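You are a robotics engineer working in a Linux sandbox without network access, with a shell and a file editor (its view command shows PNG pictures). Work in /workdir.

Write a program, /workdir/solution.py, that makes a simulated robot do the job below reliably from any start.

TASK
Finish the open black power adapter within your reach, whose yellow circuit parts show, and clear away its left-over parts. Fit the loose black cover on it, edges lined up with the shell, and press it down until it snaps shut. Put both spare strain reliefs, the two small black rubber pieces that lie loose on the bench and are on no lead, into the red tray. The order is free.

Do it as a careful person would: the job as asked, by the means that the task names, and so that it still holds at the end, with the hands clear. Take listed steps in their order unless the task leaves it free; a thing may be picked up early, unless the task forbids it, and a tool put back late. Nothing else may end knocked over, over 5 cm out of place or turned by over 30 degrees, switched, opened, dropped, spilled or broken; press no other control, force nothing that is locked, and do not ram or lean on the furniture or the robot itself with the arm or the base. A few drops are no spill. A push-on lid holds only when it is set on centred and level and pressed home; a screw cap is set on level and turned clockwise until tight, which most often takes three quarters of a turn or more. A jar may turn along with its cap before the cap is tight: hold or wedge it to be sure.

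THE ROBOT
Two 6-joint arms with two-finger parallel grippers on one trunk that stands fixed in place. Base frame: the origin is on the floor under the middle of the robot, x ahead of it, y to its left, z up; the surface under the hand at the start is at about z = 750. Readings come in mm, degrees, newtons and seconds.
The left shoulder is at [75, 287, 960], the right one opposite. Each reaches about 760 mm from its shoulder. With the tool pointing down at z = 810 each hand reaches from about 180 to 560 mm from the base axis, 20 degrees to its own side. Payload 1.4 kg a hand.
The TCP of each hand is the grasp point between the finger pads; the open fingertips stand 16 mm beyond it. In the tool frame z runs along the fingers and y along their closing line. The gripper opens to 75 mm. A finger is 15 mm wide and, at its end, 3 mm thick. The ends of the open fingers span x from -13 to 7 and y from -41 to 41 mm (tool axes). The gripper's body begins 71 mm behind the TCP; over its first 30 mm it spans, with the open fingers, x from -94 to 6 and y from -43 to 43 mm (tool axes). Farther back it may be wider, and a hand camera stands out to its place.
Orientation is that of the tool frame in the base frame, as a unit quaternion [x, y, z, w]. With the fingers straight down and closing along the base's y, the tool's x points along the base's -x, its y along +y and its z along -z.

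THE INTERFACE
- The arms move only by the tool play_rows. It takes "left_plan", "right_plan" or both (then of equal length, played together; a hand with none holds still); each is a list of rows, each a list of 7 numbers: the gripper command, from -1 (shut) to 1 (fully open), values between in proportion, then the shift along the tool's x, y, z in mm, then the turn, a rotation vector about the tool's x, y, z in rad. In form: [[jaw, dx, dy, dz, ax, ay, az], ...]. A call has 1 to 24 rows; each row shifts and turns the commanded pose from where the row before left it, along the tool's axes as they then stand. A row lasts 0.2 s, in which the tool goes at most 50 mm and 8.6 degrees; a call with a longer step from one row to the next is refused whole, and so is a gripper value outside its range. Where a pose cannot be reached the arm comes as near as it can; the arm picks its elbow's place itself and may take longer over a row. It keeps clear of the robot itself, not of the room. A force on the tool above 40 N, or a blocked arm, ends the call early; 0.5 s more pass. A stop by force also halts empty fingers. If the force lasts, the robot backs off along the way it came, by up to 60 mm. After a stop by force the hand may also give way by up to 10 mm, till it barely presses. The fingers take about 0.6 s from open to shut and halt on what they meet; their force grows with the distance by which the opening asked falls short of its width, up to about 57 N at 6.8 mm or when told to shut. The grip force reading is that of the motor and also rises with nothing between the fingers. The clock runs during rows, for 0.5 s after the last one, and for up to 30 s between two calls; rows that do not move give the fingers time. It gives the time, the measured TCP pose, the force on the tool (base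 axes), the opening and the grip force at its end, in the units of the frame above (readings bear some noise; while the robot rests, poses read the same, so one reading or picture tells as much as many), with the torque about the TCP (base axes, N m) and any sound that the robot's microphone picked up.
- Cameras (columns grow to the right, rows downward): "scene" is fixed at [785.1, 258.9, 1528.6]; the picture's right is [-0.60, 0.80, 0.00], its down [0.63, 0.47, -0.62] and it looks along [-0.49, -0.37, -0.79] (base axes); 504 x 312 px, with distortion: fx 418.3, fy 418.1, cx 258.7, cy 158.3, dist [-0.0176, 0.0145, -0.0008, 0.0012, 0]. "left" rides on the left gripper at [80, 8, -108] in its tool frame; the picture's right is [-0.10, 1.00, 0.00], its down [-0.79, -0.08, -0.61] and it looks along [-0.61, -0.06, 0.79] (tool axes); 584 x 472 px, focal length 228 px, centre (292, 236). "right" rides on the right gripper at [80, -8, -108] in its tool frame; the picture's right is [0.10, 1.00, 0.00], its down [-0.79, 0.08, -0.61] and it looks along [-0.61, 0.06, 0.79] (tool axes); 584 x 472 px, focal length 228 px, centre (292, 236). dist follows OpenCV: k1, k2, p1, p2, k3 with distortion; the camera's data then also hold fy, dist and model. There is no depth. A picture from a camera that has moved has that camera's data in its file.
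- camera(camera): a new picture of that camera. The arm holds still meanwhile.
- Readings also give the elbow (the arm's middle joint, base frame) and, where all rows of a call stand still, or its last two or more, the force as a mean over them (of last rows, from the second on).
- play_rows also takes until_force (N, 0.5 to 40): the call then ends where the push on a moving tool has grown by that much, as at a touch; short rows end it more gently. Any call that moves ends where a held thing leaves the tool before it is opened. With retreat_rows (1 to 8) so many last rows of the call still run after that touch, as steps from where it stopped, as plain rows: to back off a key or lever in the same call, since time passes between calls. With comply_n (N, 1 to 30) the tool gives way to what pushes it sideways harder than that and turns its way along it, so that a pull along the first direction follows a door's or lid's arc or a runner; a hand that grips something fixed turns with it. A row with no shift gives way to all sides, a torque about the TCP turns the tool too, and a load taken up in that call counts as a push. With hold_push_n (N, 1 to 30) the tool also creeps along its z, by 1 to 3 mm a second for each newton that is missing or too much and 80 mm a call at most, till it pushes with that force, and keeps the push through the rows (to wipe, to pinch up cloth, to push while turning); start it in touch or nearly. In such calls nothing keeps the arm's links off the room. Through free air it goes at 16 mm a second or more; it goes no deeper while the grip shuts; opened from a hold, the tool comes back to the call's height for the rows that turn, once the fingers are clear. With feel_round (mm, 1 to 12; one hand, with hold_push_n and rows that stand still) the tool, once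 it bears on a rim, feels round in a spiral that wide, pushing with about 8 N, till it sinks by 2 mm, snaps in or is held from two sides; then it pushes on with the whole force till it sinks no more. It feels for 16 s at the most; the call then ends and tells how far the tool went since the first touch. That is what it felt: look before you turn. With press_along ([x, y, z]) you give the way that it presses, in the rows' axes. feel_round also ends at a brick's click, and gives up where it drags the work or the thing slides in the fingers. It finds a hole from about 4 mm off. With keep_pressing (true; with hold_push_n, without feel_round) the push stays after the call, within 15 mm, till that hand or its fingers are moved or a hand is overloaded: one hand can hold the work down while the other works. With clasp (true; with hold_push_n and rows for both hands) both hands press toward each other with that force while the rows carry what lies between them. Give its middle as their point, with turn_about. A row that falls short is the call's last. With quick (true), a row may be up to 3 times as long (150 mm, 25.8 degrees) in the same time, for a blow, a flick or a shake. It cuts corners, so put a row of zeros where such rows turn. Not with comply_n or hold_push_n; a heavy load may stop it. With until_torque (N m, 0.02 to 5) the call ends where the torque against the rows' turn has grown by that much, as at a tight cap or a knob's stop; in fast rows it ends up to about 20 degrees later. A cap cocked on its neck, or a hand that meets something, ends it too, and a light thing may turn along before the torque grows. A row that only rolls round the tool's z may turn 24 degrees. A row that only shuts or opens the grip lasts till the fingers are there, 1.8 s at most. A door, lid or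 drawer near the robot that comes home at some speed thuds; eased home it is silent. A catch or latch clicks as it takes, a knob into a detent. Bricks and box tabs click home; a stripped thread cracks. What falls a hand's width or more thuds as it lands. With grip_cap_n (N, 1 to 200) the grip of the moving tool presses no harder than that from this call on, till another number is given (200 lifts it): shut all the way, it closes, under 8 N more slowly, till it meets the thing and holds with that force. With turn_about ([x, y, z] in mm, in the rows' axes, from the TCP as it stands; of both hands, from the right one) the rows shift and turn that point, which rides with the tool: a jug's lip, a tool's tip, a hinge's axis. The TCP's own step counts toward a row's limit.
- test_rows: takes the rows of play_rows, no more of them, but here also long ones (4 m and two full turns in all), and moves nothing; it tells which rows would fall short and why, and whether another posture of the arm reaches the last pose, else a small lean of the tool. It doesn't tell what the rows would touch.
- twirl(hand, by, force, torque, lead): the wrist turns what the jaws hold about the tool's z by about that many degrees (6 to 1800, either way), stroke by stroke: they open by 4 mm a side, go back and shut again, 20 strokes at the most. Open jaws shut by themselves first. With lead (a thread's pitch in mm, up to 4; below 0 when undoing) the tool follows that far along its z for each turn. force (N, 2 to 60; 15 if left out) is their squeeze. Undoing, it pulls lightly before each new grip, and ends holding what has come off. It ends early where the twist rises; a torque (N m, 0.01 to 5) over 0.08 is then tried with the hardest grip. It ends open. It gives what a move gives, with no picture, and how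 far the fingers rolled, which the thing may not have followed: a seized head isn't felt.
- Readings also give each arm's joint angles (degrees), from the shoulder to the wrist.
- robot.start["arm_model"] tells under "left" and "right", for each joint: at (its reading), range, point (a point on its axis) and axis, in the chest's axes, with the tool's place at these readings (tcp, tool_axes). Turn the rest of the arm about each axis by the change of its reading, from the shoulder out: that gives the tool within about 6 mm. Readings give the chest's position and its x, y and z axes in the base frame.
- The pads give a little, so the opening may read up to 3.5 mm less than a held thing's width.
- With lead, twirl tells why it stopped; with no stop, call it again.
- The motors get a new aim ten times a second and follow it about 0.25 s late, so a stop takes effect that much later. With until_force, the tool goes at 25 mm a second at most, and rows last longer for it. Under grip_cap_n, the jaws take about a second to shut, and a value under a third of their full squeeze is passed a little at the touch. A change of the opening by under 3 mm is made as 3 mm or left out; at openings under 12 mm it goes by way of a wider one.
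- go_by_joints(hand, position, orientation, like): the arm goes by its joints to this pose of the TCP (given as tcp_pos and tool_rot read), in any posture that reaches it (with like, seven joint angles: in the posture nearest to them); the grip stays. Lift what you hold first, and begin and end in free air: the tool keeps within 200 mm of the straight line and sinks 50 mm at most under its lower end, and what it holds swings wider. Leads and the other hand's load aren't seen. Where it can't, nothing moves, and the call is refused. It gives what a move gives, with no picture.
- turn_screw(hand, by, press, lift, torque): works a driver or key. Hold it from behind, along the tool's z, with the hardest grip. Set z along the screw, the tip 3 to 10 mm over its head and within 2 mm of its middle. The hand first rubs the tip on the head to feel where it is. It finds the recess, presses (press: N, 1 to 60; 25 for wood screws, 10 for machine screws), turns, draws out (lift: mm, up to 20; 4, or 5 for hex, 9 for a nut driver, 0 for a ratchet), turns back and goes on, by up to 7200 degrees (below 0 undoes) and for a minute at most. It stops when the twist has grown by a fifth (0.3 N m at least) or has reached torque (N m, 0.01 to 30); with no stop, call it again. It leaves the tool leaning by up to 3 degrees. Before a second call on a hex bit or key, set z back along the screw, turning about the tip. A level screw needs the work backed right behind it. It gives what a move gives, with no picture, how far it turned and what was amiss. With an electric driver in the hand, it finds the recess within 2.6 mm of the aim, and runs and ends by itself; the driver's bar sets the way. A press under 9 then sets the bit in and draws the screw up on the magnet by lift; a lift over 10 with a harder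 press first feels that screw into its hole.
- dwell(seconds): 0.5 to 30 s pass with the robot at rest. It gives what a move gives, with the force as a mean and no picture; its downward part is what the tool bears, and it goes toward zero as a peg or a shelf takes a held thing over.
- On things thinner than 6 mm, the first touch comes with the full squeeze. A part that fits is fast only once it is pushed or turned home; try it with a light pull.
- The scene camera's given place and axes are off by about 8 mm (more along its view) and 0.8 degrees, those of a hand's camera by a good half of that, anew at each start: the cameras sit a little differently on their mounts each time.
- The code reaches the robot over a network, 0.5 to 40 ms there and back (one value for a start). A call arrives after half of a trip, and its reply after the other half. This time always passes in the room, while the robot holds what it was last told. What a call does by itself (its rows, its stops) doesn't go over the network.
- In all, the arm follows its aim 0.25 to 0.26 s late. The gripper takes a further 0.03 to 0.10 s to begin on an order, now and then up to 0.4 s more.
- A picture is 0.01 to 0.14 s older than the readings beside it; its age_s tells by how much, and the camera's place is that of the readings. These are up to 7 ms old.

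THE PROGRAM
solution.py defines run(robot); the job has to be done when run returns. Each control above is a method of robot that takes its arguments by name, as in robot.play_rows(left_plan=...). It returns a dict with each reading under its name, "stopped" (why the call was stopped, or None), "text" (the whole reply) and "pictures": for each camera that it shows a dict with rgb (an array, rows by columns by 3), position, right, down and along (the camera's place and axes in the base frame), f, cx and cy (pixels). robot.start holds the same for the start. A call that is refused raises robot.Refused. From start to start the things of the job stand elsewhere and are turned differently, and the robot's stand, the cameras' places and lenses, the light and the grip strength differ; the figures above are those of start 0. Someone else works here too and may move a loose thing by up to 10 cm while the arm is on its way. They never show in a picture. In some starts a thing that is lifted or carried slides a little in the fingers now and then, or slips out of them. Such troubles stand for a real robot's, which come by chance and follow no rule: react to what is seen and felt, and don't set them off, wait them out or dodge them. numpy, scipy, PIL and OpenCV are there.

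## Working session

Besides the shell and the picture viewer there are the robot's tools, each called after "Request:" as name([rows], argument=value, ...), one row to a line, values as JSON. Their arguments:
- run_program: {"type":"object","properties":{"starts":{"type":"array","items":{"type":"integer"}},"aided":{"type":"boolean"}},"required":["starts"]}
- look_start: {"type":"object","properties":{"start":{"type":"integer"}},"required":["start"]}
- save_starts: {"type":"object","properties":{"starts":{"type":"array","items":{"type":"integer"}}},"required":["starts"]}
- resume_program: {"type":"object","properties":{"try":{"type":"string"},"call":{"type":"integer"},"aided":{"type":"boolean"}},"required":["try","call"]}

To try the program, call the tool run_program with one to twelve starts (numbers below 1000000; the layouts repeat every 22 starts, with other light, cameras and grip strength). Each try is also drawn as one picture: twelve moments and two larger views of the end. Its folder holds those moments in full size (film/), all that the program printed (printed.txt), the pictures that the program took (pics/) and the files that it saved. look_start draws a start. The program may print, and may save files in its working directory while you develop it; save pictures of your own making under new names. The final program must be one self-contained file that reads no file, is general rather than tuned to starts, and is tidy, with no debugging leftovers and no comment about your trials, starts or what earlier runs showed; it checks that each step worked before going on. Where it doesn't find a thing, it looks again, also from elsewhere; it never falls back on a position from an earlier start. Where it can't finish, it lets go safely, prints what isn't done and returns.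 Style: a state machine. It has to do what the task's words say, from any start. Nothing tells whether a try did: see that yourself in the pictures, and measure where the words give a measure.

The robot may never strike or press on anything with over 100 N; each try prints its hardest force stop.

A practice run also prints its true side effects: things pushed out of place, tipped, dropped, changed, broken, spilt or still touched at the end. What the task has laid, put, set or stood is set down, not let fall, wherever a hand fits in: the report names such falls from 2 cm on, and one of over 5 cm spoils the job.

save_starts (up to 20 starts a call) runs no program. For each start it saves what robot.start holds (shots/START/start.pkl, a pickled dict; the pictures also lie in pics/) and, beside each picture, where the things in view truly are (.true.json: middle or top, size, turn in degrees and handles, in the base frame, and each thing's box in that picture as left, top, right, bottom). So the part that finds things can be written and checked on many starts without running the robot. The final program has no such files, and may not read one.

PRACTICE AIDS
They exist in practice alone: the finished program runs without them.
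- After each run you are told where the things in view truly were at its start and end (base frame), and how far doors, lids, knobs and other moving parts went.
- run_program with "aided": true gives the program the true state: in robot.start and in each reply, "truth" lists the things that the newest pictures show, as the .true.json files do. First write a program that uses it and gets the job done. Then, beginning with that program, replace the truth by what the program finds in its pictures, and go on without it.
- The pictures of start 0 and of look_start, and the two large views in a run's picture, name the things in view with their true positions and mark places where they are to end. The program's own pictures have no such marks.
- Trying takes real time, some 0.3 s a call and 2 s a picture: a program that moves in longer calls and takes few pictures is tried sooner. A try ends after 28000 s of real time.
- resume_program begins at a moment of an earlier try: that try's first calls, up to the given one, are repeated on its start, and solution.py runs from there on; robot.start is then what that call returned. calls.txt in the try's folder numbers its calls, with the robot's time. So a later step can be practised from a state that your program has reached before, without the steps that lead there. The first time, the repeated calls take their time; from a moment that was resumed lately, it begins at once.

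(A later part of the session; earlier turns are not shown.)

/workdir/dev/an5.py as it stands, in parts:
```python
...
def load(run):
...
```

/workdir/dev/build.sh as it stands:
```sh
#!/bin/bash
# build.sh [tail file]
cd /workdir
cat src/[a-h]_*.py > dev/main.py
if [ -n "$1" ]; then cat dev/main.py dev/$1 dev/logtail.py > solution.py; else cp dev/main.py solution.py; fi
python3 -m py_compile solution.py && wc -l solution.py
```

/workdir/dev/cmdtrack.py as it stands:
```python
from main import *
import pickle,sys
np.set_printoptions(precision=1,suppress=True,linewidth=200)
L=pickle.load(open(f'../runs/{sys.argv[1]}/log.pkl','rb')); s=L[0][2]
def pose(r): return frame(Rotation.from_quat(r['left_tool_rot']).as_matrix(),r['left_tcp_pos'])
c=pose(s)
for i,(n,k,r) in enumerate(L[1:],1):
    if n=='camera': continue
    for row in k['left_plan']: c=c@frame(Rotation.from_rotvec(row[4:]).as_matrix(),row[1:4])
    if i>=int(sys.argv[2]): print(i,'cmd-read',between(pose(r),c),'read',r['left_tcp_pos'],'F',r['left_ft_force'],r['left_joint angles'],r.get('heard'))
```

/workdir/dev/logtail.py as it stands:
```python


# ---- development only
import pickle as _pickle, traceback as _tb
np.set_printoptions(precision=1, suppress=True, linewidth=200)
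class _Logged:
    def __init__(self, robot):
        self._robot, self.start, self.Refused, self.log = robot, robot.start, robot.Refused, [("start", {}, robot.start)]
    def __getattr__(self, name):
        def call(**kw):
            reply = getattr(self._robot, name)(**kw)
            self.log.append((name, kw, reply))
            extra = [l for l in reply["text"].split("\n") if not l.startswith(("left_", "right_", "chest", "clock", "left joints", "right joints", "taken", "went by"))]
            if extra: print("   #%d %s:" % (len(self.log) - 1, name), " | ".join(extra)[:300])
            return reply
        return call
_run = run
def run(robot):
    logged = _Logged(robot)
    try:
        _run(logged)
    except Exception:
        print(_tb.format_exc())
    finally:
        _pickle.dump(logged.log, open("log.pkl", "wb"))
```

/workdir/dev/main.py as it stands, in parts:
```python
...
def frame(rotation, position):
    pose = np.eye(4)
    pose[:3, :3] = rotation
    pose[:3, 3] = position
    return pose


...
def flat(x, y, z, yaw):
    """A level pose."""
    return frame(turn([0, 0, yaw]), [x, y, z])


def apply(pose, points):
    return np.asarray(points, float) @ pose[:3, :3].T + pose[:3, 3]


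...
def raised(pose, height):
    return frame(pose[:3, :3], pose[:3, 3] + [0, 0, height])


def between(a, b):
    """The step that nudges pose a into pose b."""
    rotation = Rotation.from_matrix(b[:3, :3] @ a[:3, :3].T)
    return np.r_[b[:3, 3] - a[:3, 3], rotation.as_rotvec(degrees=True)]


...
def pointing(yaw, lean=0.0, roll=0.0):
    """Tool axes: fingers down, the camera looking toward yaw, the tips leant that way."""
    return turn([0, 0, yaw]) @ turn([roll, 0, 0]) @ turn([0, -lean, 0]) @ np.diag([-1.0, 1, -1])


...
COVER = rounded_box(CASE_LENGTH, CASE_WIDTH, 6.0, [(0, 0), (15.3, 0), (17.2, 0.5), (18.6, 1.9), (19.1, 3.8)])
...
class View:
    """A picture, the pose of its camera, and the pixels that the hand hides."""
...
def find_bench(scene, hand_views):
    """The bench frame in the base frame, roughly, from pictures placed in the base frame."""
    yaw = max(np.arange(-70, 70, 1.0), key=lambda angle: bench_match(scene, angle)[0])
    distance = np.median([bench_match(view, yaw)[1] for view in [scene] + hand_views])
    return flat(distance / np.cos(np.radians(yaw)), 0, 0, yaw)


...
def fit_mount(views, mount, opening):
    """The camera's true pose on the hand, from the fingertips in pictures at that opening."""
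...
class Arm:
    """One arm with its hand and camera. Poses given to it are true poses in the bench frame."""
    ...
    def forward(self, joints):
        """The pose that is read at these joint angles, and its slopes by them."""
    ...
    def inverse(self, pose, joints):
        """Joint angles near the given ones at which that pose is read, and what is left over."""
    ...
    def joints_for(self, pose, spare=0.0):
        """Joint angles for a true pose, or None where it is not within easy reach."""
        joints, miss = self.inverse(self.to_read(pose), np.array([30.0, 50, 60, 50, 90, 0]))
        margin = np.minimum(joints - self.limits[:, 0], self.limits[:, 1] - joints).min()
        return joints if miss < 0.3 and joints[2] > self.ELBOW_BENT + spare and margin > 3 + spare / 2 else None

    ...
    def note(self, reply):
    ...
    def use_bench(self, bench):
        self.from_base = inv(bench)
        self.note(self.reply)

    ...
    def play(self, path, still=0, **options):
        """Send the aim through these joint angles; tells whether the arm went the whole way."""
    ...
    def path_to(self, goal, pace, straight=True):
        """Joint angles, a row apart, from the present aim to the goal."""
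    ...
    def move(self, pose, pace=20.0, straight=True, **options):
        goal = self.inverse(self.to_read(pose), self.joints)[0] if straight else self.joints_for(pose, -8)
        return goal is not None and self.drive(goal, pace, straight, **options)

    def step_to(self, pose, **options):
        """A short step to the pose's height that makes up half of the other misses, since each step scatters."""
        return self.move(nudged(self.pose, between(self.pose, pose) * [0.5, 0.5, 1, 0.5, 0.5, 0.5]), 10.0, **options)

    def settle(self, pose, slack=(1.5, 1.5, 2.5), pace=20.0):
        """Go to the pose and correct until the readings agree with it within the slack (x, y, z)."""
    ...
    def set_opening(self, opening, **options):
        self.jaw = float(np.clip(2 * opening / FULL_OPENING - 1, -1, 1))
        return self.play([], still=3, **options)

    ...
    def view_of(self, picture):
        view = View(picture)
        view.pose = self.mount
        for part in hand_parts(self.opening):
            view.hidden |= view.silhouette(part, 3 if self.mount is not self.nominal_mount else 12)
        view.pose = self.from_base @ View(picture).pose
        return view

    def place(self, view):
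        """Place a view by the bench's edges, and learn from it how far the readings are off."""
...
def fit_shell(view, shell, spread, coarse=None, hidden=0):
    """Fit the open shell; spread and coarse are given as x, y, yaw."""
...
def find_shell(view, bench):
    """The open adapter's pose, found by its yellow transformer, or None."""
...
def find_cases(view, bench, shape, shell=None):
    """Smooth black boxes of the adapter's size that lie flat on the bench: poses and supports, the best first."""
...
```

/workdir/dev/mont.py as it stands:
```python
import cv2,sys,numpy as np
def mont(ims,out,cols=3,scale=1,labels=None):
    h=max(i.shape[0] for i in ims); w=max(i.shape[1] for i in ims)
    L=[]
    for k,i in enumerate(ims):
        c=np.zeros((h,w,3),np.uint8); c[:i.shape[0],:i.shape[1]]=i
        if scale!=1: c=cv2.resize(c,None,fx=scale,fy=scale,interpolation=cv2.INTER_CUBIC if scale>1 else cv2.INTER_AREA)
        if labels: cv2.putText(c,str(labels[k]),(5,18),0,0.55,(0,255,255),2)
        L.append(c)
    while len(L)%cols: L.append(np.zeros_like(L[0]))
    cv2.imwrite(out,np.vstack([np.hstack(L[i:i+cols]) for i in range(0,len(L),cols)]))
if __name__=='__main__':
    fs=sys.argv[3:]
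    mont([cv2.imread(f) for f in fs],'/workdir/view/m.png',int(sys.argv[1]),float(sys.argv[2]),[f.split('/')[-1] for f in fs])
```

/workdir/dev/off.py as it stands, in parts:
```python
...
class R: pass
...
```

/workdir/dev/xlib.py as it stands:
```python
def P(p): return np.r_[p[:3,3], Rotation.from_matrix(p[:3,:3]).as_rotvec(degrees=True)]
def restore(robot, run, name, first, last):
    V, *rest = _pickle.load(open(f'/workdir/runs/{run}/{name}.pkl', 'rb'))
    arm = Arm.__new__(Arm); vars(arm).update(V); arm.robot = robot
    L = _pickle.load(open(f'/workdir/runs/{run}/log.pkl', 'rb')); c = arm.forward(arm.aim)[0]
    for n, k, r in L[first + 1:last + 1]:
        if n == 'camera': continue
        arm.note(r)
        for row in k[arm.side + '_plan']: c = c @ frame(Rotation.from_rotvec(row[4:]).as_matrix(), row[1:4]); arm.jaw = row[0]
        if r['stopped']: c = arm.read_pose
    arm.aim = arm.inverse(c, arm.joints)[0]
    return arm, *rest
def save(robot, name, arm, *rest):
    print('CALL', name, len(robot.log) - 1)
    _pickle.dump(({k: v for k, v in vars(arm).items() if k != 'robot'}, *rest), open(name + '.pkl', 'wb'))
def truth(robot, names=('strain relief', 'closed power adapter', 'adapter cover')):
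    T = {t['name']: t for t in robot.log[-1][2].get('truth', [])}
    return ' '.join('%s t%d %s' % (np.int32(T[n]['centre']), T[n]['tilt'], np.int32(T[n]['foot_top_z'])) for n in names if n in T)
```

View /workdir/view/m.png

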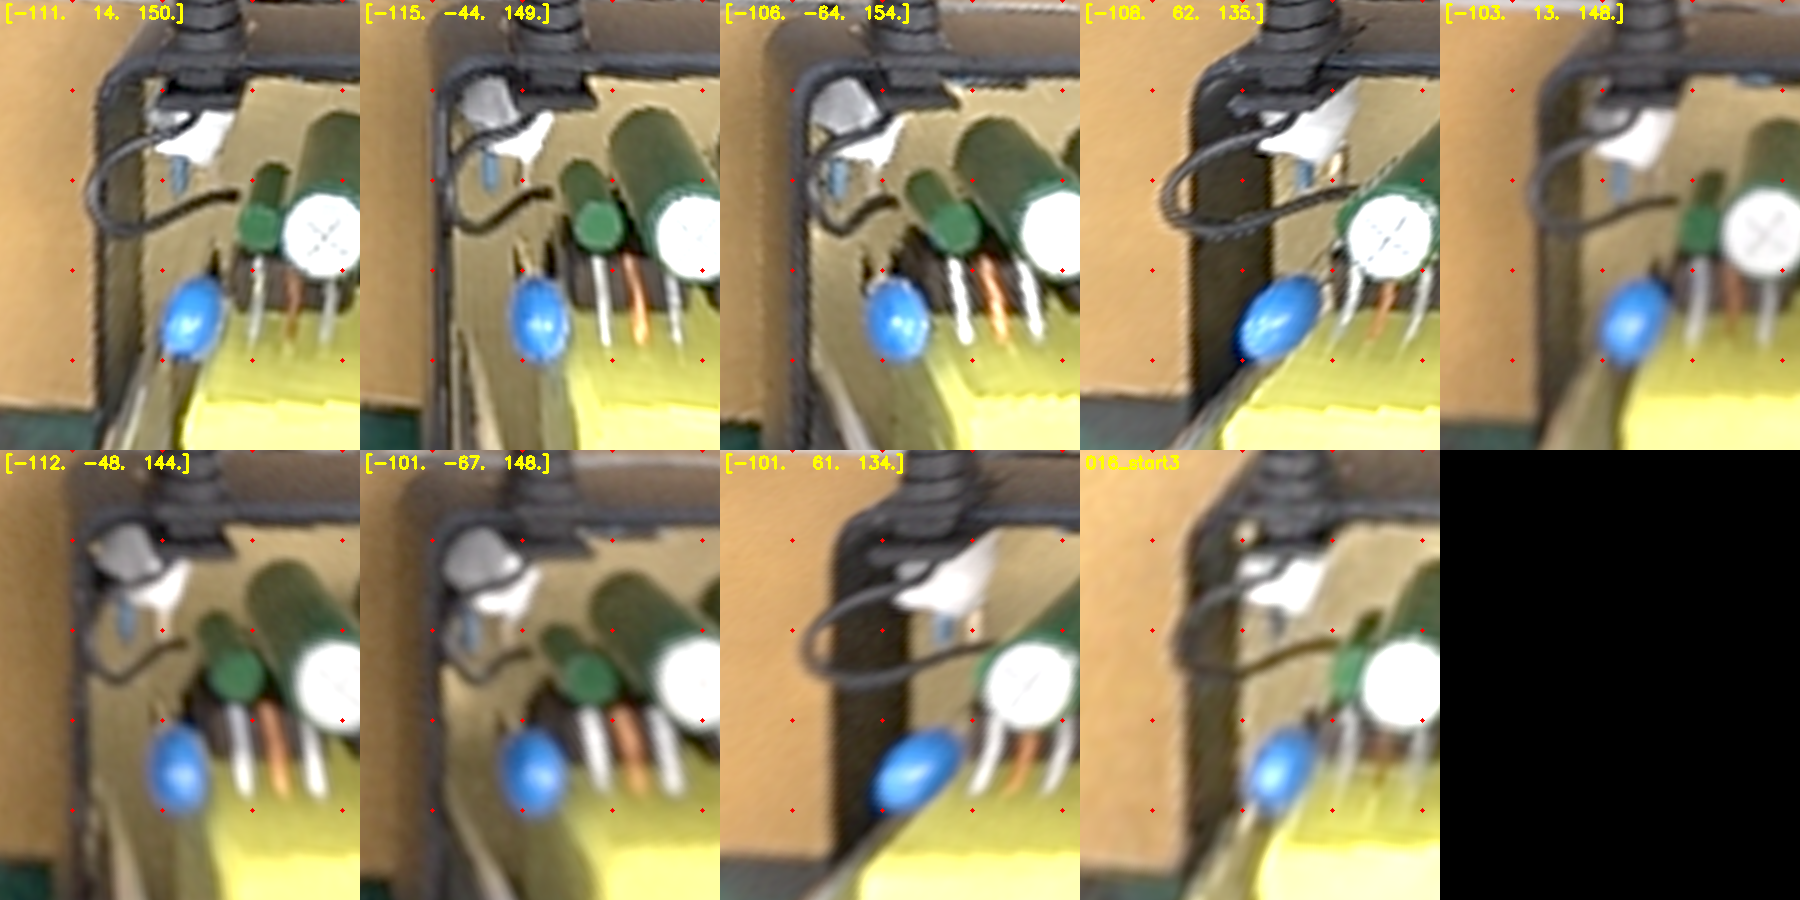

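```bash
cd /workdir; cat dev/xlib.py - > dev/x8.py <<'E'
def wire(robot, arm, shell):
    for t in robot.log[-1][2].get('truth', []):
        if t['name'] == 'output wire':
            a = [u for u in robot.log[-1][2]['truth'] if u['name'] == 'closed power adapter'][0]
            return apply(inv(flat(*a['centre'][:2], 756, a['yaw'] + 90)), t['corners']).round().tolist(), t['top_z'] - 756
def run(robot):
    left, right = Arm(robot, "left"), Arm(robot, "right")
    pics = robot.start["pictures"]
    bench = find_bench(View(pics["scene"]), [a.view_of(pics[a.side]) for a in (left, right)])
    for a in (left, right): a.use_bench(bench)
    arm = left
    views = [arm.place(arm.view_of(pics["left"]))]
    for x, y, z, lean in ((-190, 0, 930, 0), (-130, 60, 930, 10), (-60, 50, 900, 20)):
        arm.move(frame(pointing(0, lean), [x, y, z]), 40, straight=False)
        views.append(arm.look())
    arm.mount, sup = fit_mount(views, arm.nominal_mount, arm.opening)
    v = arm.look()
    shell, s1 = find_shell(v, bench); cover, s2 = find_cases(v, bench, COVER, shell)[0]
    for lean in range(0, 50, 3):
        at = lambda h, y=5: shell @ frame(pointing(0, lean), [-42, y, h]) @ frame(np.eye(3), [-6, 0, -16])
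        if arm.joints_for(at(20), 15) is not None and arm.joints_for(at(60), 15) is not None: break
    print('lean', lean)
    def look():
        nonlocal shell
        v = arm.look(); sh, s = fit_shell(v, shell, [2, 4, 1], [1, 4, 0]); print('  shell', between(shell, sh)[[0, 1, 5]], round(s, 2), 'tip', apply(inv(sh) @ arm.pose, [6, 0, 16]), wire(robot, arm, shell))
        if s > .4: shell = sh
    for h in (60, 38):
        arm.settle(at(h)); look()
    for h in (30, 25, 22.5): arm.step_to(at(h))
    look()
    for _ in range(8):
        z = apply(inv(shell) @ arm.pose, [6, 0, 16])[2]
        if 18.9 < z < 20.5: break
        arm.step_to(at(19.7))
    look()
    save(robot, 'low', arm, shell, cover, lean)
    for w in (58, 52, 46):
        arm.set_opening(w, grip_cap_n=10); print(arm.opening); look()
        arm.set_opening(75); look()
    arm.move(raised(arm.pose, 30)); look()
    arm.move(at(50, -35)); look()
    arm.move(at(50, 55)); look()
    save(robot, 'end', arm, shell, cover, lean)
E
dev/build.sh x8.py
```

```text
865 solution.py
```

Request:
run_program(starts=[3], aided=true)

```text
start 3: the program ran to its end; ended at 27 s after 36 calls; force stops 0; side effects: none; picture: runs/022_start3/film.png
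truly, at the start (base frame, mm): closed power adapter middle [489.0, 14.0, 772.0], turned -133.0 degrees; spare strain relief middle [322.0, -55.0, 754.0], turned -36.0 degrees; red reject tray middle [559.0, -168.0, 775.0], turned -123.0 degrees; spare strain relief middle [404.0, -131.0, 760.0], turned -50.0 degrees; white rag middle [220.0, -131.0, 762.0], its own corners [[306.0, -111.0, 760.0], [252.0, -137.0, 753.0], [191.0, -226.0, 758.0], [138.0, -41.0, 742.0]], 49% lying open; output lead middle [420.0, 99.0, 756.0]; strain relief middle [435.0, 41.0, 773.0], turned -133.0 degrees; white rag middle [366.0, -364.0, 764.0], its own corners [[446.0, -328.0, 755.0], [387.0, -353.0, 751.0], [265.0, -423.0, 753.0], [365.0, -242.0, 751.0]], 40% lying open; coiled lead middle [471.0, 180.0, 755.0], turned 47.0 degrees; plug lead middle [496.0, 226.0, 752.0]; adapter cover middle [559.0, 78.0, 765.0], turned -135.0 degrees; barrel plug middle [547.0, 260.0, 755.0], turned -135.0 degrees
truly, at the end (base frame, mm): closed power adapter middle [490.0, 15.0, 772.0], turned -135.0 degrees; spare strain relief middle [322.0, -55.0, 754.0], turned -36.0 degrees; red reject tray middle [559.0, -168.0, 775.0], turned -123.0 degrees; spare strain relief middle [404.0, -131.0, 760.0], turned -50.0 degrees; adapter cover middle [559.0, 78.0, 765.0], turned -135.0 degrees; strain relief middle [437.0, 44.0, 773.0], turned -130.0 degrees; output wire middle [448.0, 26.0, 773.0]; output lead middle [420.0, 99.0, 756.0]; coiled lead middle [471.0, 180.0, 755.0], turned 47.0 degrees; plug lead middle [496.0, 226.0, 752.0]; barrel plug middle [547.0, 260.0, 755.0], turned -135.0 degrees; white rag middle [220.0, -131.0, 762.0], its own corners [[306.0, -111.0, 760.0], [252.0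, -137.0, 753.0], [191.0, -226.0, 758.0], [138.0, -41.0, 742.0]], 49% lying open; white rag middle [366.0, -364.0, 764.0], its own corners [[446.0, -328.0, 755.0], [387.0, -353.0, 751.0], [265.0, -423.0, 753.0], [365.0, -242.0, 751.0]], 40% lying open; aluminium profile middle [707.0, -240.0, 770.0], turned -133.0 degrees
lean 6
  shell [ 0.1  0.1 -0.5] 0.88 tip [-42.    3.6  62. ] ([[-33.0, -25.0, 19.0], [-31.0, -15.0, 9.0], [-48.0, -16.0, 17.0], [-39.0, -28.0, 22.0]], 22.0)
  shell [-0.1  1.8 -0.1] 0.88 tip [-40.8   4.   38.9] ([[-33.0, -25.0, 19.0], [-31.0, -15.0, 9.0], [-48.0, -16.0, 17.0], [-39.0, -28.0, 22.0]], 22.0)
  shell [-0.   0.1  0.2] 0.89 tip [-41.7   3.9  22.2] ([[-33.0, -25.0, 19.0], [-31.0, -15.0, 9.0], [-48.0, -16.0, 17.0], [-39.0, -28.0, 22.0]], 22.0)
  shell [ 0.   0.3 -0. ] 0.91 tip [-41.1   4.1  20.2] ([[-33.0, -25.0, 19.0], [-31.0, -15.0, 9.0], [-48.0, -16.0, 17.0], [-39.0, -28.0, 22.0]], 22.0)
CALL low 18
58.3
  shell [ 0.6  2.5 -1.4] 0.97 tip [-45.6  -0.1  13.5] ([[-33.0, -24.0, 20.0], [-31.0, -14.0, 9.0], [-47.0, -16.0, 18.0], [-40.0, -28.0, 22.0]], 23.0)
  shell [-0.2 -1.1 -0.1] 1.0 tip [-45.3  -0.1  13.5] ([[-33.0, -24.0, 19.0], [-30.0, -15.0, 9.0], [-47.0, -16.0, 17.0], [-40.0, -28.0, 21.0]], 22.0)
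58.3
  shell [ 0.  -0.1 -0.1] 1.0 tip [-45.4  -0.1  13.4] ([[-33.0, -24.0, 19.0], [-31.0, -14.0, 9.0], [-47.0, -16.0, 17.0], [-40.0, -28.0, 21.0]], 22.0)
  shell [-0.   0.  -0.1] 1.0 tip [-45.3  -0.2  13.3] ([[-33.0, -24.0, 19.0], [-31.0, -14.0, 9.0], [-47.0, -16.0, 17.0], [-40.0, -28.0, 21.0]], 22.0)
58.1
  shell [ 0.  -0.1 -0.1] 1.0 tip [-45.5  -0.1  13.5] ([[-33.0, -24.0, 19.0], [-31.0, -14.0, 9.0], [-47.0, -16.0, 17.0], [-40.0, -28.0, 21.0]], 22.0)
  shell [-0.1  0.1 -0. ] 1.0 tip [-45.4  -0.2  13.4] ([[-33.0, -24.0, 19.0], [-31.0, -14.0, 9.0], [-47.0, -16.0, 17.0], [-40.0, -28.0, 21.0]], 22.0)
  shell [ 0.  -0.9 -0.1] 0.9 tip [-46.3  -0.5  42.3] ([[-33.0, -24.0, 19.0], [-31.0, -14.0, 9.0], [-47.0, -16.0, 17.0], [-40.0, -28.0, 21.0]], 22.0)
  shell [ 0.  -0.5  0.2] 0.88 tip [-44.2 -32.1  45.2] ([[-33.0, -24.0, 19.0], [-31.0, -14.0, 9.0], [-47.0, -16.0, 17.0], [-40.0, -28.0, 21.0]], 22.0)
  shell [ 4.8  0.8 -0.1] 0.28 tip [-45.9  53.9  53.4] ([[-33.0, -24.0, 19.0], [-31.0, -14.0, 9.0], [-47.0, -16.0, 17.0], [-40.0, -28.0, 21.0]], 22.0)
CALL end 36
```

```bash
cd /workdir/dev; python3 cmdtrack.py 022_start3 12 | head -12; python3 - <<'E'
import pickle
L=pickle.load(open('/workdir/runs/022_start3/log.pkl','rb'))
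print(L[19][1]); print(L[19][2]['text'])
E
python3 mont.py 2 1.3 $(ls ../runs/022_start3/pics/*left.png | sed -n '9,10p')
```

```text
13 cmd-read [-1.6  2.1 -7.8  0.3  0.4 -0.2] read [463.4, 36.8, 802.4] F [0.6, -0.3, 2.0] [33.3, 58.2, 0.0, 57.6, 56.1, 88.2, -8.8] None
14 cmd-read [-1.6  2.4 -7.8  0.4  0.5 -0.3] read [463.3, 37.0, 797.3] F [0.6, -0.2, 1.6] [33.3, 58.4, 0.0, 58.4, 55.1, 88.2, -8.8] None
15 cmd-read [-1.7  3.  -7.4  0.3  0.4 -0.3] read [463.5, 36.8, 794.4] F [-0.9, 0.3, 1.7] [33.3, 58.8, 0.0, 58.4, 54.8, 88.2, -8.8] None
17 cmd-read [-2.2  3.2 -7.9  0.3  0.5 -0.3] read [464.2, 36.8, 792.2] F [0.3, -1.5, 1.7] [33.3, 59.0, 0.0, 58.4, 54.4, 88.2, -8.9] None
19 cmd-read [ 0.7  1.2 -1.3  0.2 -0.   0.2] read [461.3, 38.8, 785.6] F [-6.3, 3.2, -0.1] [33.2, 59.2, 0.0, 59.7, 53.6, 88.0, -9.4] None
21 cmd-read [ 1.3  2.  -1.6  0.2 -0.   0.2] read [460.7, 38.0, 785.9] F [0.6, -0.7, -0.3] [33.3, 59.2, 0.0, 59.7, 53.6, 87.9, -9.3] None
23 cmd-read [ 1.3  2.  -1.6  0.2 -0.   0.2] read [460.7, 38.0, 785.9] F [2.1, -1.9, 1.0] [33.3, 59.2, 0.0, 59.7, 53.6, 87.9, -9.4] None
25 cmd-read [ 1.4  1.9 -1.5  0.2 -0.   0.2] read [460.6, 38.1, 785.8] F [-0.1, -0.2, 0.1] [33.3, 59.1, 0.0, 59.7, 53.6, 87.9, -9.3] None
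27 cmd-read [ 1.4  1.8 -1.4  0.2 -0.   0.2] read [460.6, 38.2, 785.7] F [-1.9, 1.8, 0.3] [33.3, 59.2, 0.0, 59.7, 53.6, 87.9, -9.3] None
29 cmd-read [ 1.4  1.8 -1.5  0.2 -0.   0.2] read [460.6, 38.2, 785.8] F [0.3, 0.1, 0.3] [33.3, 59.1, 0.0, 59.7, 53.6, 87.9, -9.3] None
31 cmd-read [ 3.4 -0.9 10.2 -0.3 -1.1  0. ] read [459.5, 37.7, 815.0] F [-1.1, 0.9, -1.7] [33.4, 56.7, 0.0, 57.5, 58.1, 87.9, -9.4] None
33 cmd-read [ 0.7 -2.6  7.3 -0.4 -0.7  0.2] read [438.1, 13.1, 818.6] F [8.1, -5.8, -0.1] [37.4, 54.8, 0.0, 60.3, 56.7, 88.6, -7.2] None
{'left_plan': [[0.5466666666666666, 0.0, 0.0, 0.0, 0.0, 0.0, 0.0], [0.5466666666666666, 0.0, 0.0, 0.0, 0.0, 0.0, 0.0], [0.5466666666666666, 0.0, 0.0, 0.0, 0.0, 0.0, 0.0]], 'grip_cap_n': 10}
clock: 13.9
left_tcp_pos: [461.3, 38.8, 785.6]
left_tool_rot: [0.363, 0.929, -0.031, 0.061]
left_ft_force: [-6.3, 3.2, -0.1]
left_mean force: [-2.06, 0.88, 0.33]
left_wrist_torque: [-0.04, -0.05, 0.0]
left_width: 58.3
left_gripper_force: 5.6
left_joint angles: [33.2, 59.2, 0.0, 59.7, 53.6, 88.0, -9.4]
left_elbow: [266.0, 165.0, 1094.9]
right_tcp_pos: [302.8, -138.0, 991.5]
right_tool_rot: [0.0, 1.0, 0.004, 0.0]
right_ft_force: [-0.5, -0.2, -1.1]
right_mean force: [0.02, -0.11, 0.05]
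right_wrist_torque: [0.01, 0.0, 0.02]
right_width: 75.1
right_gripper_force: 0.1
right_joint angles: [29.2, 12.4, 0.0, 88.2, 79.2, 89.6, 29.2]
right_elbow: [127.2, -263.1, 1218.0]
left joints allow a turn about the tool's z of: [110.0, -130.0]
chest position: [-0.1, -0.0, 960.0]
chest axes: [[1.0, 0.0, 0.0], [0.0, 1.0, 0.0], [0.0, 0.0, 1.0]]
```

View /workdir/view/m.png

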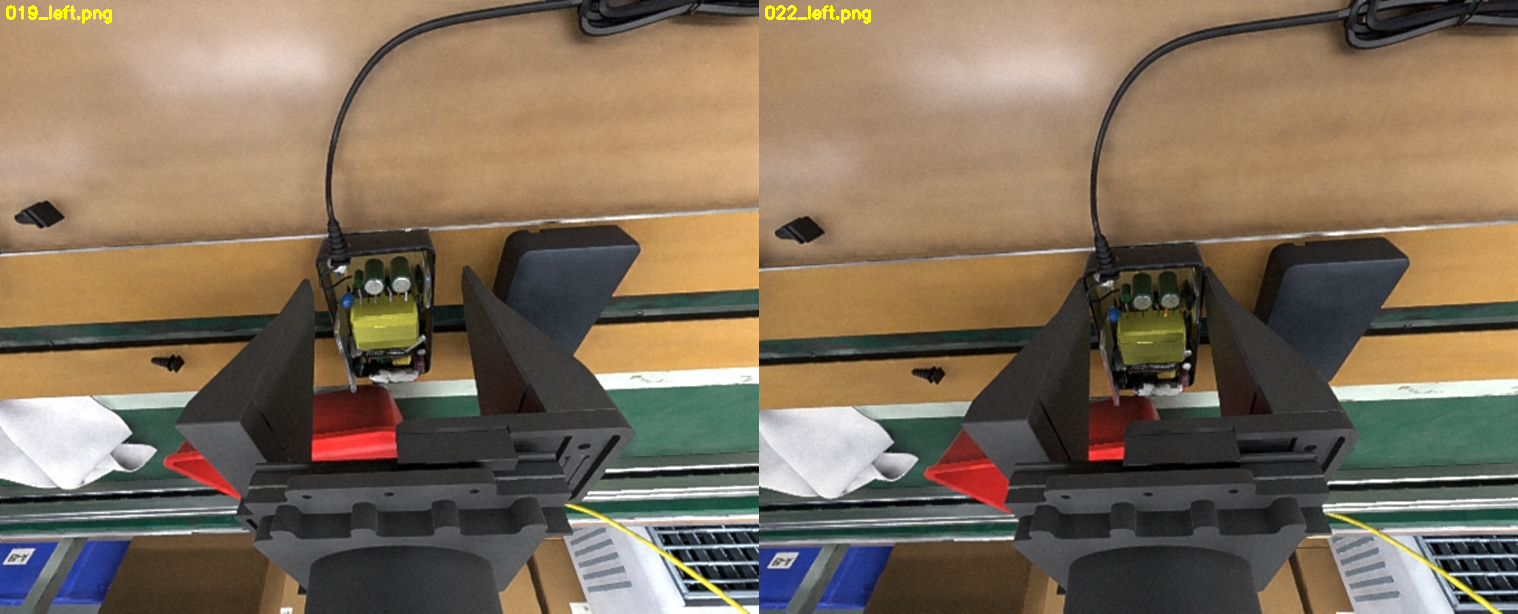

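```bash
cd /workdir; cat dev/xlib.py - > dev/x9.py <<'E'
def run(robot):
    arm, shell, cover, lean = restore(robot, '022_start3', 'low', 18, 18)
    def show(t): print(t, 'aim-q', (arm.aim - arm.joints).round(2).tolist(), 'cmd-read', between(arm.read_pose, arm.forward(arm.aim)[0])[:3], arm.opening, arm.reply['clock'])
    p = raised(arm.pose, 40)
    def again():
        arm.move(raised(p, 20)); arm.move(p); show('moved')
    again()
    arm.play([], still=3); show('still3')
    arm.play([], still=15); show('still15')
    arm.note(robot.dwell(seconds=5)); show('dwell')
    again()
    arm.set_opening(58); show('58')
    arm.set_opening(75); show('75')
    again()
    arm.set_opening(58, grip_cap_n=10); show('58 cap')
    arm.set_opening(75); show('75')
    again()
    arm.set_opening(10); show('10')
    again()
    arm.set_opening(75, grip_cap_n=200); show('75')
    again()
    arm.set_opening(0); show('0')
E
dev/build.sh x9.py
```

```text
844 solution.py
```

Request:
resume_program(try="022_start3", call=18, aided=true)

```text
start 3: the program ran to its end; ended at 50 s after 22 calls; force stops 0; side effects: none; picture: runs/023_start3/film.png
truly, at the start (base frame, mm): closed power adapter middle [489.0, 14.0, 772.0], turned -133.0 degrees; spare strain relief middle [322.0, -55.0, 754.0], turned -36.0 degrees; red reject tray middle [559.0, -168.0, 775.0], turned -123.0 degrees; spare strain relief middle [404.0, -131.0, 760.0], turned -50.0 degrees; white rag middle [220.0, -131.0, 762.0], its own corners [[306.0, -111.0, 760.0], [252.0, -137.0, 753.0], [191.0, -226.0, 758.0], [138.0, -41.0, 742.0]], 49% lying open; output lead middle [420.0, 99.0, 756.0]; strain relief middle [435.0, 41.0, 773.0], turned -133.0 degrees; white rag middle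 [366.0, -364.0, 764.0], its own corners [[446.0, -328.0, 755.0], [387.0, -353.0, 751.0], [265.0, -423.0, 753.0], [365.0, -242.0, 751.0]], 40% lying open; coiled lead middle [471.0, 180.0, 755.0], turned 47.0 degrees; plug lead middle [496.0, 226.0, 752.0]; adapter cover middle [559.0, 78.0, 765.0], turned -135.0 degrees; barrel plug middle [547.0, 260.0, 755.0], turned -135.0 degrees
truly, at the end (base frame, mm): closed power adapter middle [489.0, 14.0, 772.0], turned -133.0 degrees; spare strain relief middle [322.0, -55.0, 754.0], turned -36.0 degrees; red reject tray middle [559.0, -168.0, 775.0], turned -123.0 degrees; spare strain relief middle [404.0, -131.0, 760.0], turned -50.0 degrees; output wire middle [446.0, 24.0, 773.0]; strain relief middle [435.0, 41.0, 773.0], turned -133.0 degrees; output lead middle [420.0, 99.0, 756.0]; adapter cover middle [559.0, 78.0, 765.0], turned -135.0 degrees; coiled lead middle [471.0, 180.0, 755.0], turned 47.0 degrees; plug lead middle [496.0, 226.0, 752.0]; white rag middle [220.0, -131.0, 762.0], its own corners [[306.0, -111.0, 760.0], [252.0, -137.0, 753.0], [191.0, -226.0, 758.0], [138.0, -41.0, 742.0]], 49% lying open; barrel plug middle [547.0, 260.0, 755.0], turned -135.0 degrees; white rag middle [366.0, -364.0, 764.0], its own corners [[446.0, -328.0, 755.0], [387.0, -353.0, 751.0], [265.0, -423.0, 753.0], [365.0, -242.0, 751.0]], 40% lying open; aluminium profile middle [707.0, -240.0, 770.0], turned -133.0 degrees
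moved aim-q [-0.09, 0.59, 0.39, -0.3, -0.07, 0.12] cmd-read [-2.   0.1 -6.5] 75.1 14.2
still3 aim-q [-0.07, 0.58, 0.38, -0.31, -0.08, 0.12] cmd-read [-1.8 -0.1 -6.3] 75.1 15.3
still15 aim-q [-0.06, 0.58, 0.3, -0.27, -0.08, 0.12] cmd-read [-1.6 -0.2 -6. ] 75.1 18.9
dwell aim-q [-0.05, 0.55, 0.28, -0.28, -0.09, 0.12] cmd-read [-1.4 -0.2 -5.7] 75.1 24.4
moved aim-q [0.06, 0.88, -0.35, -0.0, -0.09, 0.14] cmd-read [-0.1 -0.9 -5.6] 75.1 26.6
58 aim-q [-0.02, 0.86, -0.36, 0.1, -0.06, 0.13] cmd-read [-0.6 -0.3 -5.4] 58.1 27.9
75 aim-q [-0.01, 0.8, -0.3, 0.13, 0.04, 0.13] cmd-read [-1.  -0.1 -5.2] 75.1 29.2
moved aim-q [0.13, 0.72, -0.08, -0.29, 0.14, 0.24] cmd-read [ 0.1 -0.9 -5.5] 75.1 31.1
58 cap aim-q [0.03, 0.59, -0.04, -0.29, 0.14, 0.14] cmd-read [ 0.   0.  -4.6] 57.5 33.0
75 aim-q [-0.02, 0.6, 0.03, -0.33, 0.16, 0.13] cmd-read [-0.2  0.5 -5. ] 74.5 35.2
moved aim-q [0.1, 0.81, -0.78, 0.23, -0.04, 0.2] cmd-read [ 1.1 -0.9 -3.2] 74.5 37.3
10 aim-q [-0.01, 0.7, -1.01, 0.42, -0.13, 0.09] cmd-read [ 1.5 -0.1 -1.3] 10.5 42.4
moved aim-q [-0.0, 1.01, -0.28, 0.18, 0.12, -0.08] cmd-read [-1.7  0.1 -6.9] 10.5 44.3
75 aim-q [-0.04, 1.05, -0.36, 0.28, 0.09, -0.08] cmd-read [-1.9  0.3 -6.9] 74.5 46.4
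moved aim-q [0.07, 1.34, -0.24, 0.12, -0.06, -0.12] cmd-read [-2.2 -1.1 -9.8] 74.5 48.5
0 aim-q [0.1, 0.81, -0.26, -0.15, -0.07, 0.08] cmd-read [ 0.2 -1.1 -5.5] 0.0 50.2
```

```bash
cd /workdir; cat >> dev/xlib.py <<'E'
def wire(robot):
    for t in robot.log[-1][2].get('truth', []):
        if t['name'] == 'output wire':
            a = [u for u in robot.log[-1][2]['truth'] if u['name'] == 'closed power adapter'][0]
            return np.int32(apply(inv(flat(*a['centre'][:2], 756, a['yaw'] + 90)), t['corners']).round()).tolist(), t['top_z'] - 756
E
cat dev/xlib.py - > dev/x9.py <<'E'
def run(robot):
    arm, shell, cover, lean = restore(robot, '022_start3', 'low', 18, 18)
    def look(t=''):
        nonlocal shell
        v = arm.look(); sh, s = fit_shell(v, shell, [2, 4, 1], [1, 4, 0]); print(t, 'shell', between(shell, sh)[[0, 1, 5]], round(s, 2), 'tip', apply(inv(sh) @ arm.pose, [6, -37.5, 16]), wire(robot))
        if s > .4: shell = sh
    print(arm.sag, arm.aim - arm.joints)
    q = arm.joints.copy()
    arm.play([q + arm.sag]); look('relax')
    for d in (.9, 1.3, 1.7, 2.1):
        arm.play(arm.path_to(q + arm.sag + [d, 0, 0, 0, 0, 0], 3, straight=False)); look(d)
    arm.play(arm.path_to(q + arm.sag, 3, straight=False)); look('back')
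    arm.move(raised(arm.pose, 30)); look()
    save(robot, 'end', arm, shell, cover, lean)
E
dev/build.sh x9.py
```

```text
841 solution.py
```

Request:
resume_program(try="022_start3", call=18, aided=true)

```text
start 3: the program ran to its end; ended at 20 s after 14 calls; force stops 0; side effects: none; picture: runs/024_start3/film.png
truly, at the start (base frame, mm): closed power adapter middle [489.0, 14.0, 772.0], turned -133.0 degrees; spare strain relief middle [322.0, -55.0, 754.0], turned -36.0 degrees; red reject tray middle [559.0, -168.0, 775.0], turned -123.0 degrees; spare strain relief middle [404.0, -131.0, 760.0], turned -50.0 degrees; white rag middle [220.0, -131.0, 762.0], its own corners [[306.0, -111.0, 760.0], [252.0, -137.0, 753.0], [191.0, -226.0, 758.0], [138.0, -41.0, 742.0]], 49% lying open; output lead middle [420.0, 99.0, 756.0]; strain relief middle [435.0, 41.0, 773.0], turned -133.0 degrees; white rag middle [366.0, -364.0, 764.0], its own corners [[446.0, -328.0, 755.0], [387.0, -353.0, 751.0], [265.0, -423.0, 753.0], [365.0, -242.0, 751.0]], 40% lying open; coiled lead middle [471.0, 180.0, 755.0], turned 47.0 degrees; plug lead middle [496.0, 226.0, 752.0]; adapter cover middle [559.0, 78.0, 765.0], turned -135.0 degrees; barrel plug middle [547.0, 260.0, 755.0], turned -135.0 degrees
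truly, at the end (base frame, mm): closed power adapter middle [489.0, 13.0, 772.0], turned -133.0 degrees; spare strain relief middle [322.0, -55.0, 754.0], turned -36.0 degrees; red reject tray middle [559.0, -168.0, 775.0], turned -123.0 degrees; spare strain relief middle [404.0, -131.0, 760.0], turned -50.0 degrees; output wire middle [446.0, 23.0, 773.0]; strain relief middle [435.0, 41.0, 773.0], turned -133.0 degrees; output lead middle [420.0, 99.0, 756.0]; adapter cover middle [559.0, 78.0, 765.0], turned -135.0 degrees; coiled lead middle [471.0, 180.0, 755.0], turned 47.0 degrees; plug lead middle [496.0, 226.0, 752.0]; white rag middle [220.0, -131.0, 762.0], its own corners [[306.0, -111.0, 760.0], [252.0, -137.0, 753.0], [191.0, -226.0, 758.0], [138.0, -41.0, 742.0]], 49% lying open; barrel plug middle [547.0, 260.0, 755.0], turned -135.0 degrees; white rag middle [366.0, -364.0, 764.0], its own corners [[446.0, -328.0, 755.0], [387.0, -353.0, 751.0], [265.0, -423.0, 753.0], [365.0, -242.0, 751.0]], 40% lying open; aluminium profile middle [707.0, -240.0, 770.0], turned -133.0 degrees
[ 0.  -0.4  0.5 -0.4  0.1 -0.3] [-0.1  0.4  1.2 -0.9 -0.1 -0.3]
relax shell [-0.  -0.2 -0. ] 0.89 tip [-43.8 -33.5  18.7] ([[-33, -25, 19], [-31, -15, 9], [-48, -16, 17], [-39, -28, 22]], 22.0)
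0.9 shell [-0.1 -2.5 -0. ] 0.9 tip [-42.5 -34.2  18.8] ([[-33, -25, 19], [-31, -15, 9], [-48, -16, 17], [-39, -28, 22]], 22.0)
1.3 shell [ 0.  -0.3 -0.1] 0.96 tip [-41.1 -37.9  18.3] ([[-33, -25, 19], [-31, -15, 9], [-48, -16, 17], [-39, -28, 22]], 22.0)
1.7 shell [ 0.   0.1 -0. ] 0.98 tip [-41.3 -41.8  18.4] ([[-33, -25, 19], [-31, -15, 9], [-48, -16, 17], [-39, -28, 22]], 22.0)
2.1 shell [-0.  -0.3 -0.1] 1.0 tip [-40.9 -45.6  16.9] ([[-33, -25, 19], [-31, -15, 9], [-47, -17, 17], [-39, -28, 22]], 22.0)
back shell [0.  3.4 0.2] 0.95 tip [-41.3 -34.3  19.4] ([[-33, -24, 19], [-32, -14, 9], [-48, -16, 17], [-40, -28, 22]], 22.0)
 shell [-0.  -1.   0.1] 0.89 tip [-40.4 -33.6  50.6] ([[-33, -24, 19], [-32, -14, 9], [-48, -16, 17], [-40, -28, 22]], 22.0)
CALL end 14
```

```bash
cd /workdir/dev; cat > lead.py <<'E'
from off import *
np.set_printoptions(precision=2,suppress=True,linewidth=200)
def leads(run,pre=None,side='left'):
    L=pickle.load(open(f'../runs/{run}/log.pkl','rb'))
    if pre: L=pickle.load(open(f'../runs/{pre[0]}/log.pkl','rb'))[:pre[1]+1]+L[1:]
    r=R(); r.start=L[0][2]; a=Arm(r,side); c=a.read_pose; aim=a.joints.copy(); out=[]
    for i,(n,k,rep) in enumerate(L[1:],1):
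        if n!='play_rows' or side+'_plan' not in k: continue
        q0=a.joints.copy(); a.note(rep); a0=aim
        for row in k[side+'_plan']:
            c=c@frame(Rotation.from_rotvec(row[4:]).as_matrix(),row[1:4]); aim=a.inverse(c,aim)[0]
        if rep['stopped']: c=a.read_pose; aim=a.joints.copy()
        out.append((i,aim-a0,a.joints-q0,aim-a.joints,a.force.copy(),len(k[side+'_plan'])))
    return out
if __name__=='__main__':
    for i,da,dq,l,f,n in leads(sys.argv[1],(sys.argv[2],int(sys.argv[3])) if len(sys.argv)>2 else None): print(i,n,'daim',da[:4],'dq',dq[:4],'lead',l[:4],f.round(1))
E
python3 lead.py 024_start3 022_start3 18; python3 lead.py 022_start3 | tail -10
```

```text
1 6 daim [-10.15  16.    -0.54 -15.7 ] dq [-10.07  15.17  -0.34 -15.8 ] lead [-0.09  0.84 -0.2   0.09] [-5.   2.2 -0.2]
3 3 daim [ -6.34   8.94 -14.44  -3.49] dq [ -6.4    9.28 -14.38  -3.27] lead [-0.03  0.49 -0.26 -0.13] [-10.    2.7  -2.9]
5 2 daim [  3.4    5.86  -1.86 -14.58] dq [  3.16   5.69  -1.83 -14.32] lead [ 0.21  0.66 -0.29 -0.39] [ 2.3 -0.2  0.4]
8 5 daim [  6.    15.67 -13.17  10.44] dq [  5.92  15.28 -12.52   9.5 ] lead [ 0.29  1.05 -0.93  0.56] [-11.7   9.1  -0.3]
9 1 daim [ 0.01  0.1  -0.16  0.02] dq [ 0.09  0.6  -1.06  0.53] lead [ 0.22  0.55 -0.04  0.05] [-6.6  5.   0. ]
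11 2 daim [-0.38  0.97  4.43 -5.57] dq [-0.23  0.97  3.5  -4.89] lead [ 0.06  0.54  0.89 -0.64] [-0.5  0.1  1.9]
13 1 daim [-0.11  0.46  1.12 -1.63] dq [-0.    0.42  1.25 -1.56] lead [-0.04  0.59  0.77 -0.72] [ 0.6 -0.3  2. ]
14 1 daim [-0.04  0.27  0.66 -0.93] dq [-0.01  0.22  0.77 -1.04] lead [-0.08  0.64  0.66 -0.61] [ 0.6 -0.2  1.6]
15 1 daim [-0.04  0.14  0.32 -0.47] dq [ 0.01  0.36 -0.01 -0.29] lead [-0.12  0.42  0.99 -0.79] [-0.9  0.3  1.7]
17 1 daim [-0.04  0.2   0.23 -0.44] dq [-0.03  0.24  0.05 -0.36] lead [-0.13  0.39  1.17 -0.86] [ 0.3 -1.5  1.7]
19 1 daim [ 0.14 -0.75 -0.63  0.47] dq [ 0.02 -0.07  0.4   0.08] lead [-0.02 -0.3   0.14 -0.47] [-0.8  0.3 -0.7]
21 3 daim [ 0.9 -0.   0.  -0. ] dq [ 0.41 -0.02 -0.14 -0.13] lead [ 0.47 -0.28  0.28 -0.34] [ 3.4 -1.2 -1. ]
23 2 daim [ 0.4  0.  -0.   0. ] dq [ 0.49  0.01  0.09 -0.32] lead [ 0.38 -0.29  0.19 -0.02] [ 3.3 -1.5  0.8]
25 2 daim [ 0.4  0.  -0.   0. ] dq [ 0.44  0.07 -0.01  0.1 ] lead [ 0.34 -0.36  0.2  -0.13] [-2.3  2.6  0.1]
27 2 daim [ 0.4 -0.   0.  -0. ] dq [ 0.49 -0.04  0.31 -0.37] lead [ 0.25 -0.32 -0.1   0.24] [-0.5  0.6 -0.6]
29 7 daim [-2.1 -0.   0.  -0. ] dq [-1.73 -0.01 -0.59  0.55] lead [-0.12 -0.31  0.49 -0.31] [ 1.6 -1.   0.2]
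31 2 daim [ 0.25 -2.68 -3.91  5.62] dq [ 0.14 -2.15 -3.3   5.13] lead [-0.01 -0.85 -0.12  0.18] [10.2 -7.4 -1.1]
17 1 daim [-0.04  0.2   0.23 -0.44] dq [-0.03  0.24  0.05 -0.36] lead [-0.13  0.39  1.17 -0.86] [ 0.3 -1.5  1.7]
19 3 daim [0. 0. 0. 0.] dq [-0.04  0.17  1.25 -0.84] lead [-0.09  0.22 -0.08 -0.02] [-6.3  3.2 -0.1]
21 3 daim [0. 0. 0. 0.] dq [ 0.08 -0.04  0.01  0.03] lead [-0.17  0.26 -0.08 -0.05] [ 0.6 -0.7 -0.3]
23 3 daim [0. 0. 0. 0.] dq [ 0.01 -0.    0.    0.  ] lead [-0.18  0.26 -0.09 -0.06] [ 2.1 -1.9  1. ]
25 3 daim [0. 0. 0. 0.] dq [-0.01 -0.01  0.04 -0.01] lead [-0.17  0.27 -0.12 -0.04] [-0.1 -0.2  0.1]
27 3 daim [0. 0. 0. 0.] dq [-0.01  0.02 -0.02  0.02] lead [-0.16  0.24 -0.1  -0.06] [-1.9  1.8  0.3]
29 3 daim [0. 0. 0. 0.] dq [-0.   -0.03  0.03 -0.01] lead [-0.16  0.27 -0.13 -0.05] [0.3 0.1 0.3]
31 3 daim [ 0.29 -3.46 -2.96  5.21] dq [ 0.13 -2.4  -2.23  4.46] lead [-0.   -0.79 -0.86  0.7 ] [-1.1  0.9 -1.7]
33 2 daim [ 4.23 -1.93  3.44 -1.98] dq [ 3.95 -1.91  2.75 -1.45] lead [ 0.27 -0.81 -0.17  0.16] [ 8.1 -5.8 -0.1]
35 5 daim [-10.02   8.16 -14.41   7.8 ] dq [ -9.69   6.08 -13.17   6.98] lead [-0.06  1.27 -1.41  0.99] [-6.4  3.3 -0.9]
```

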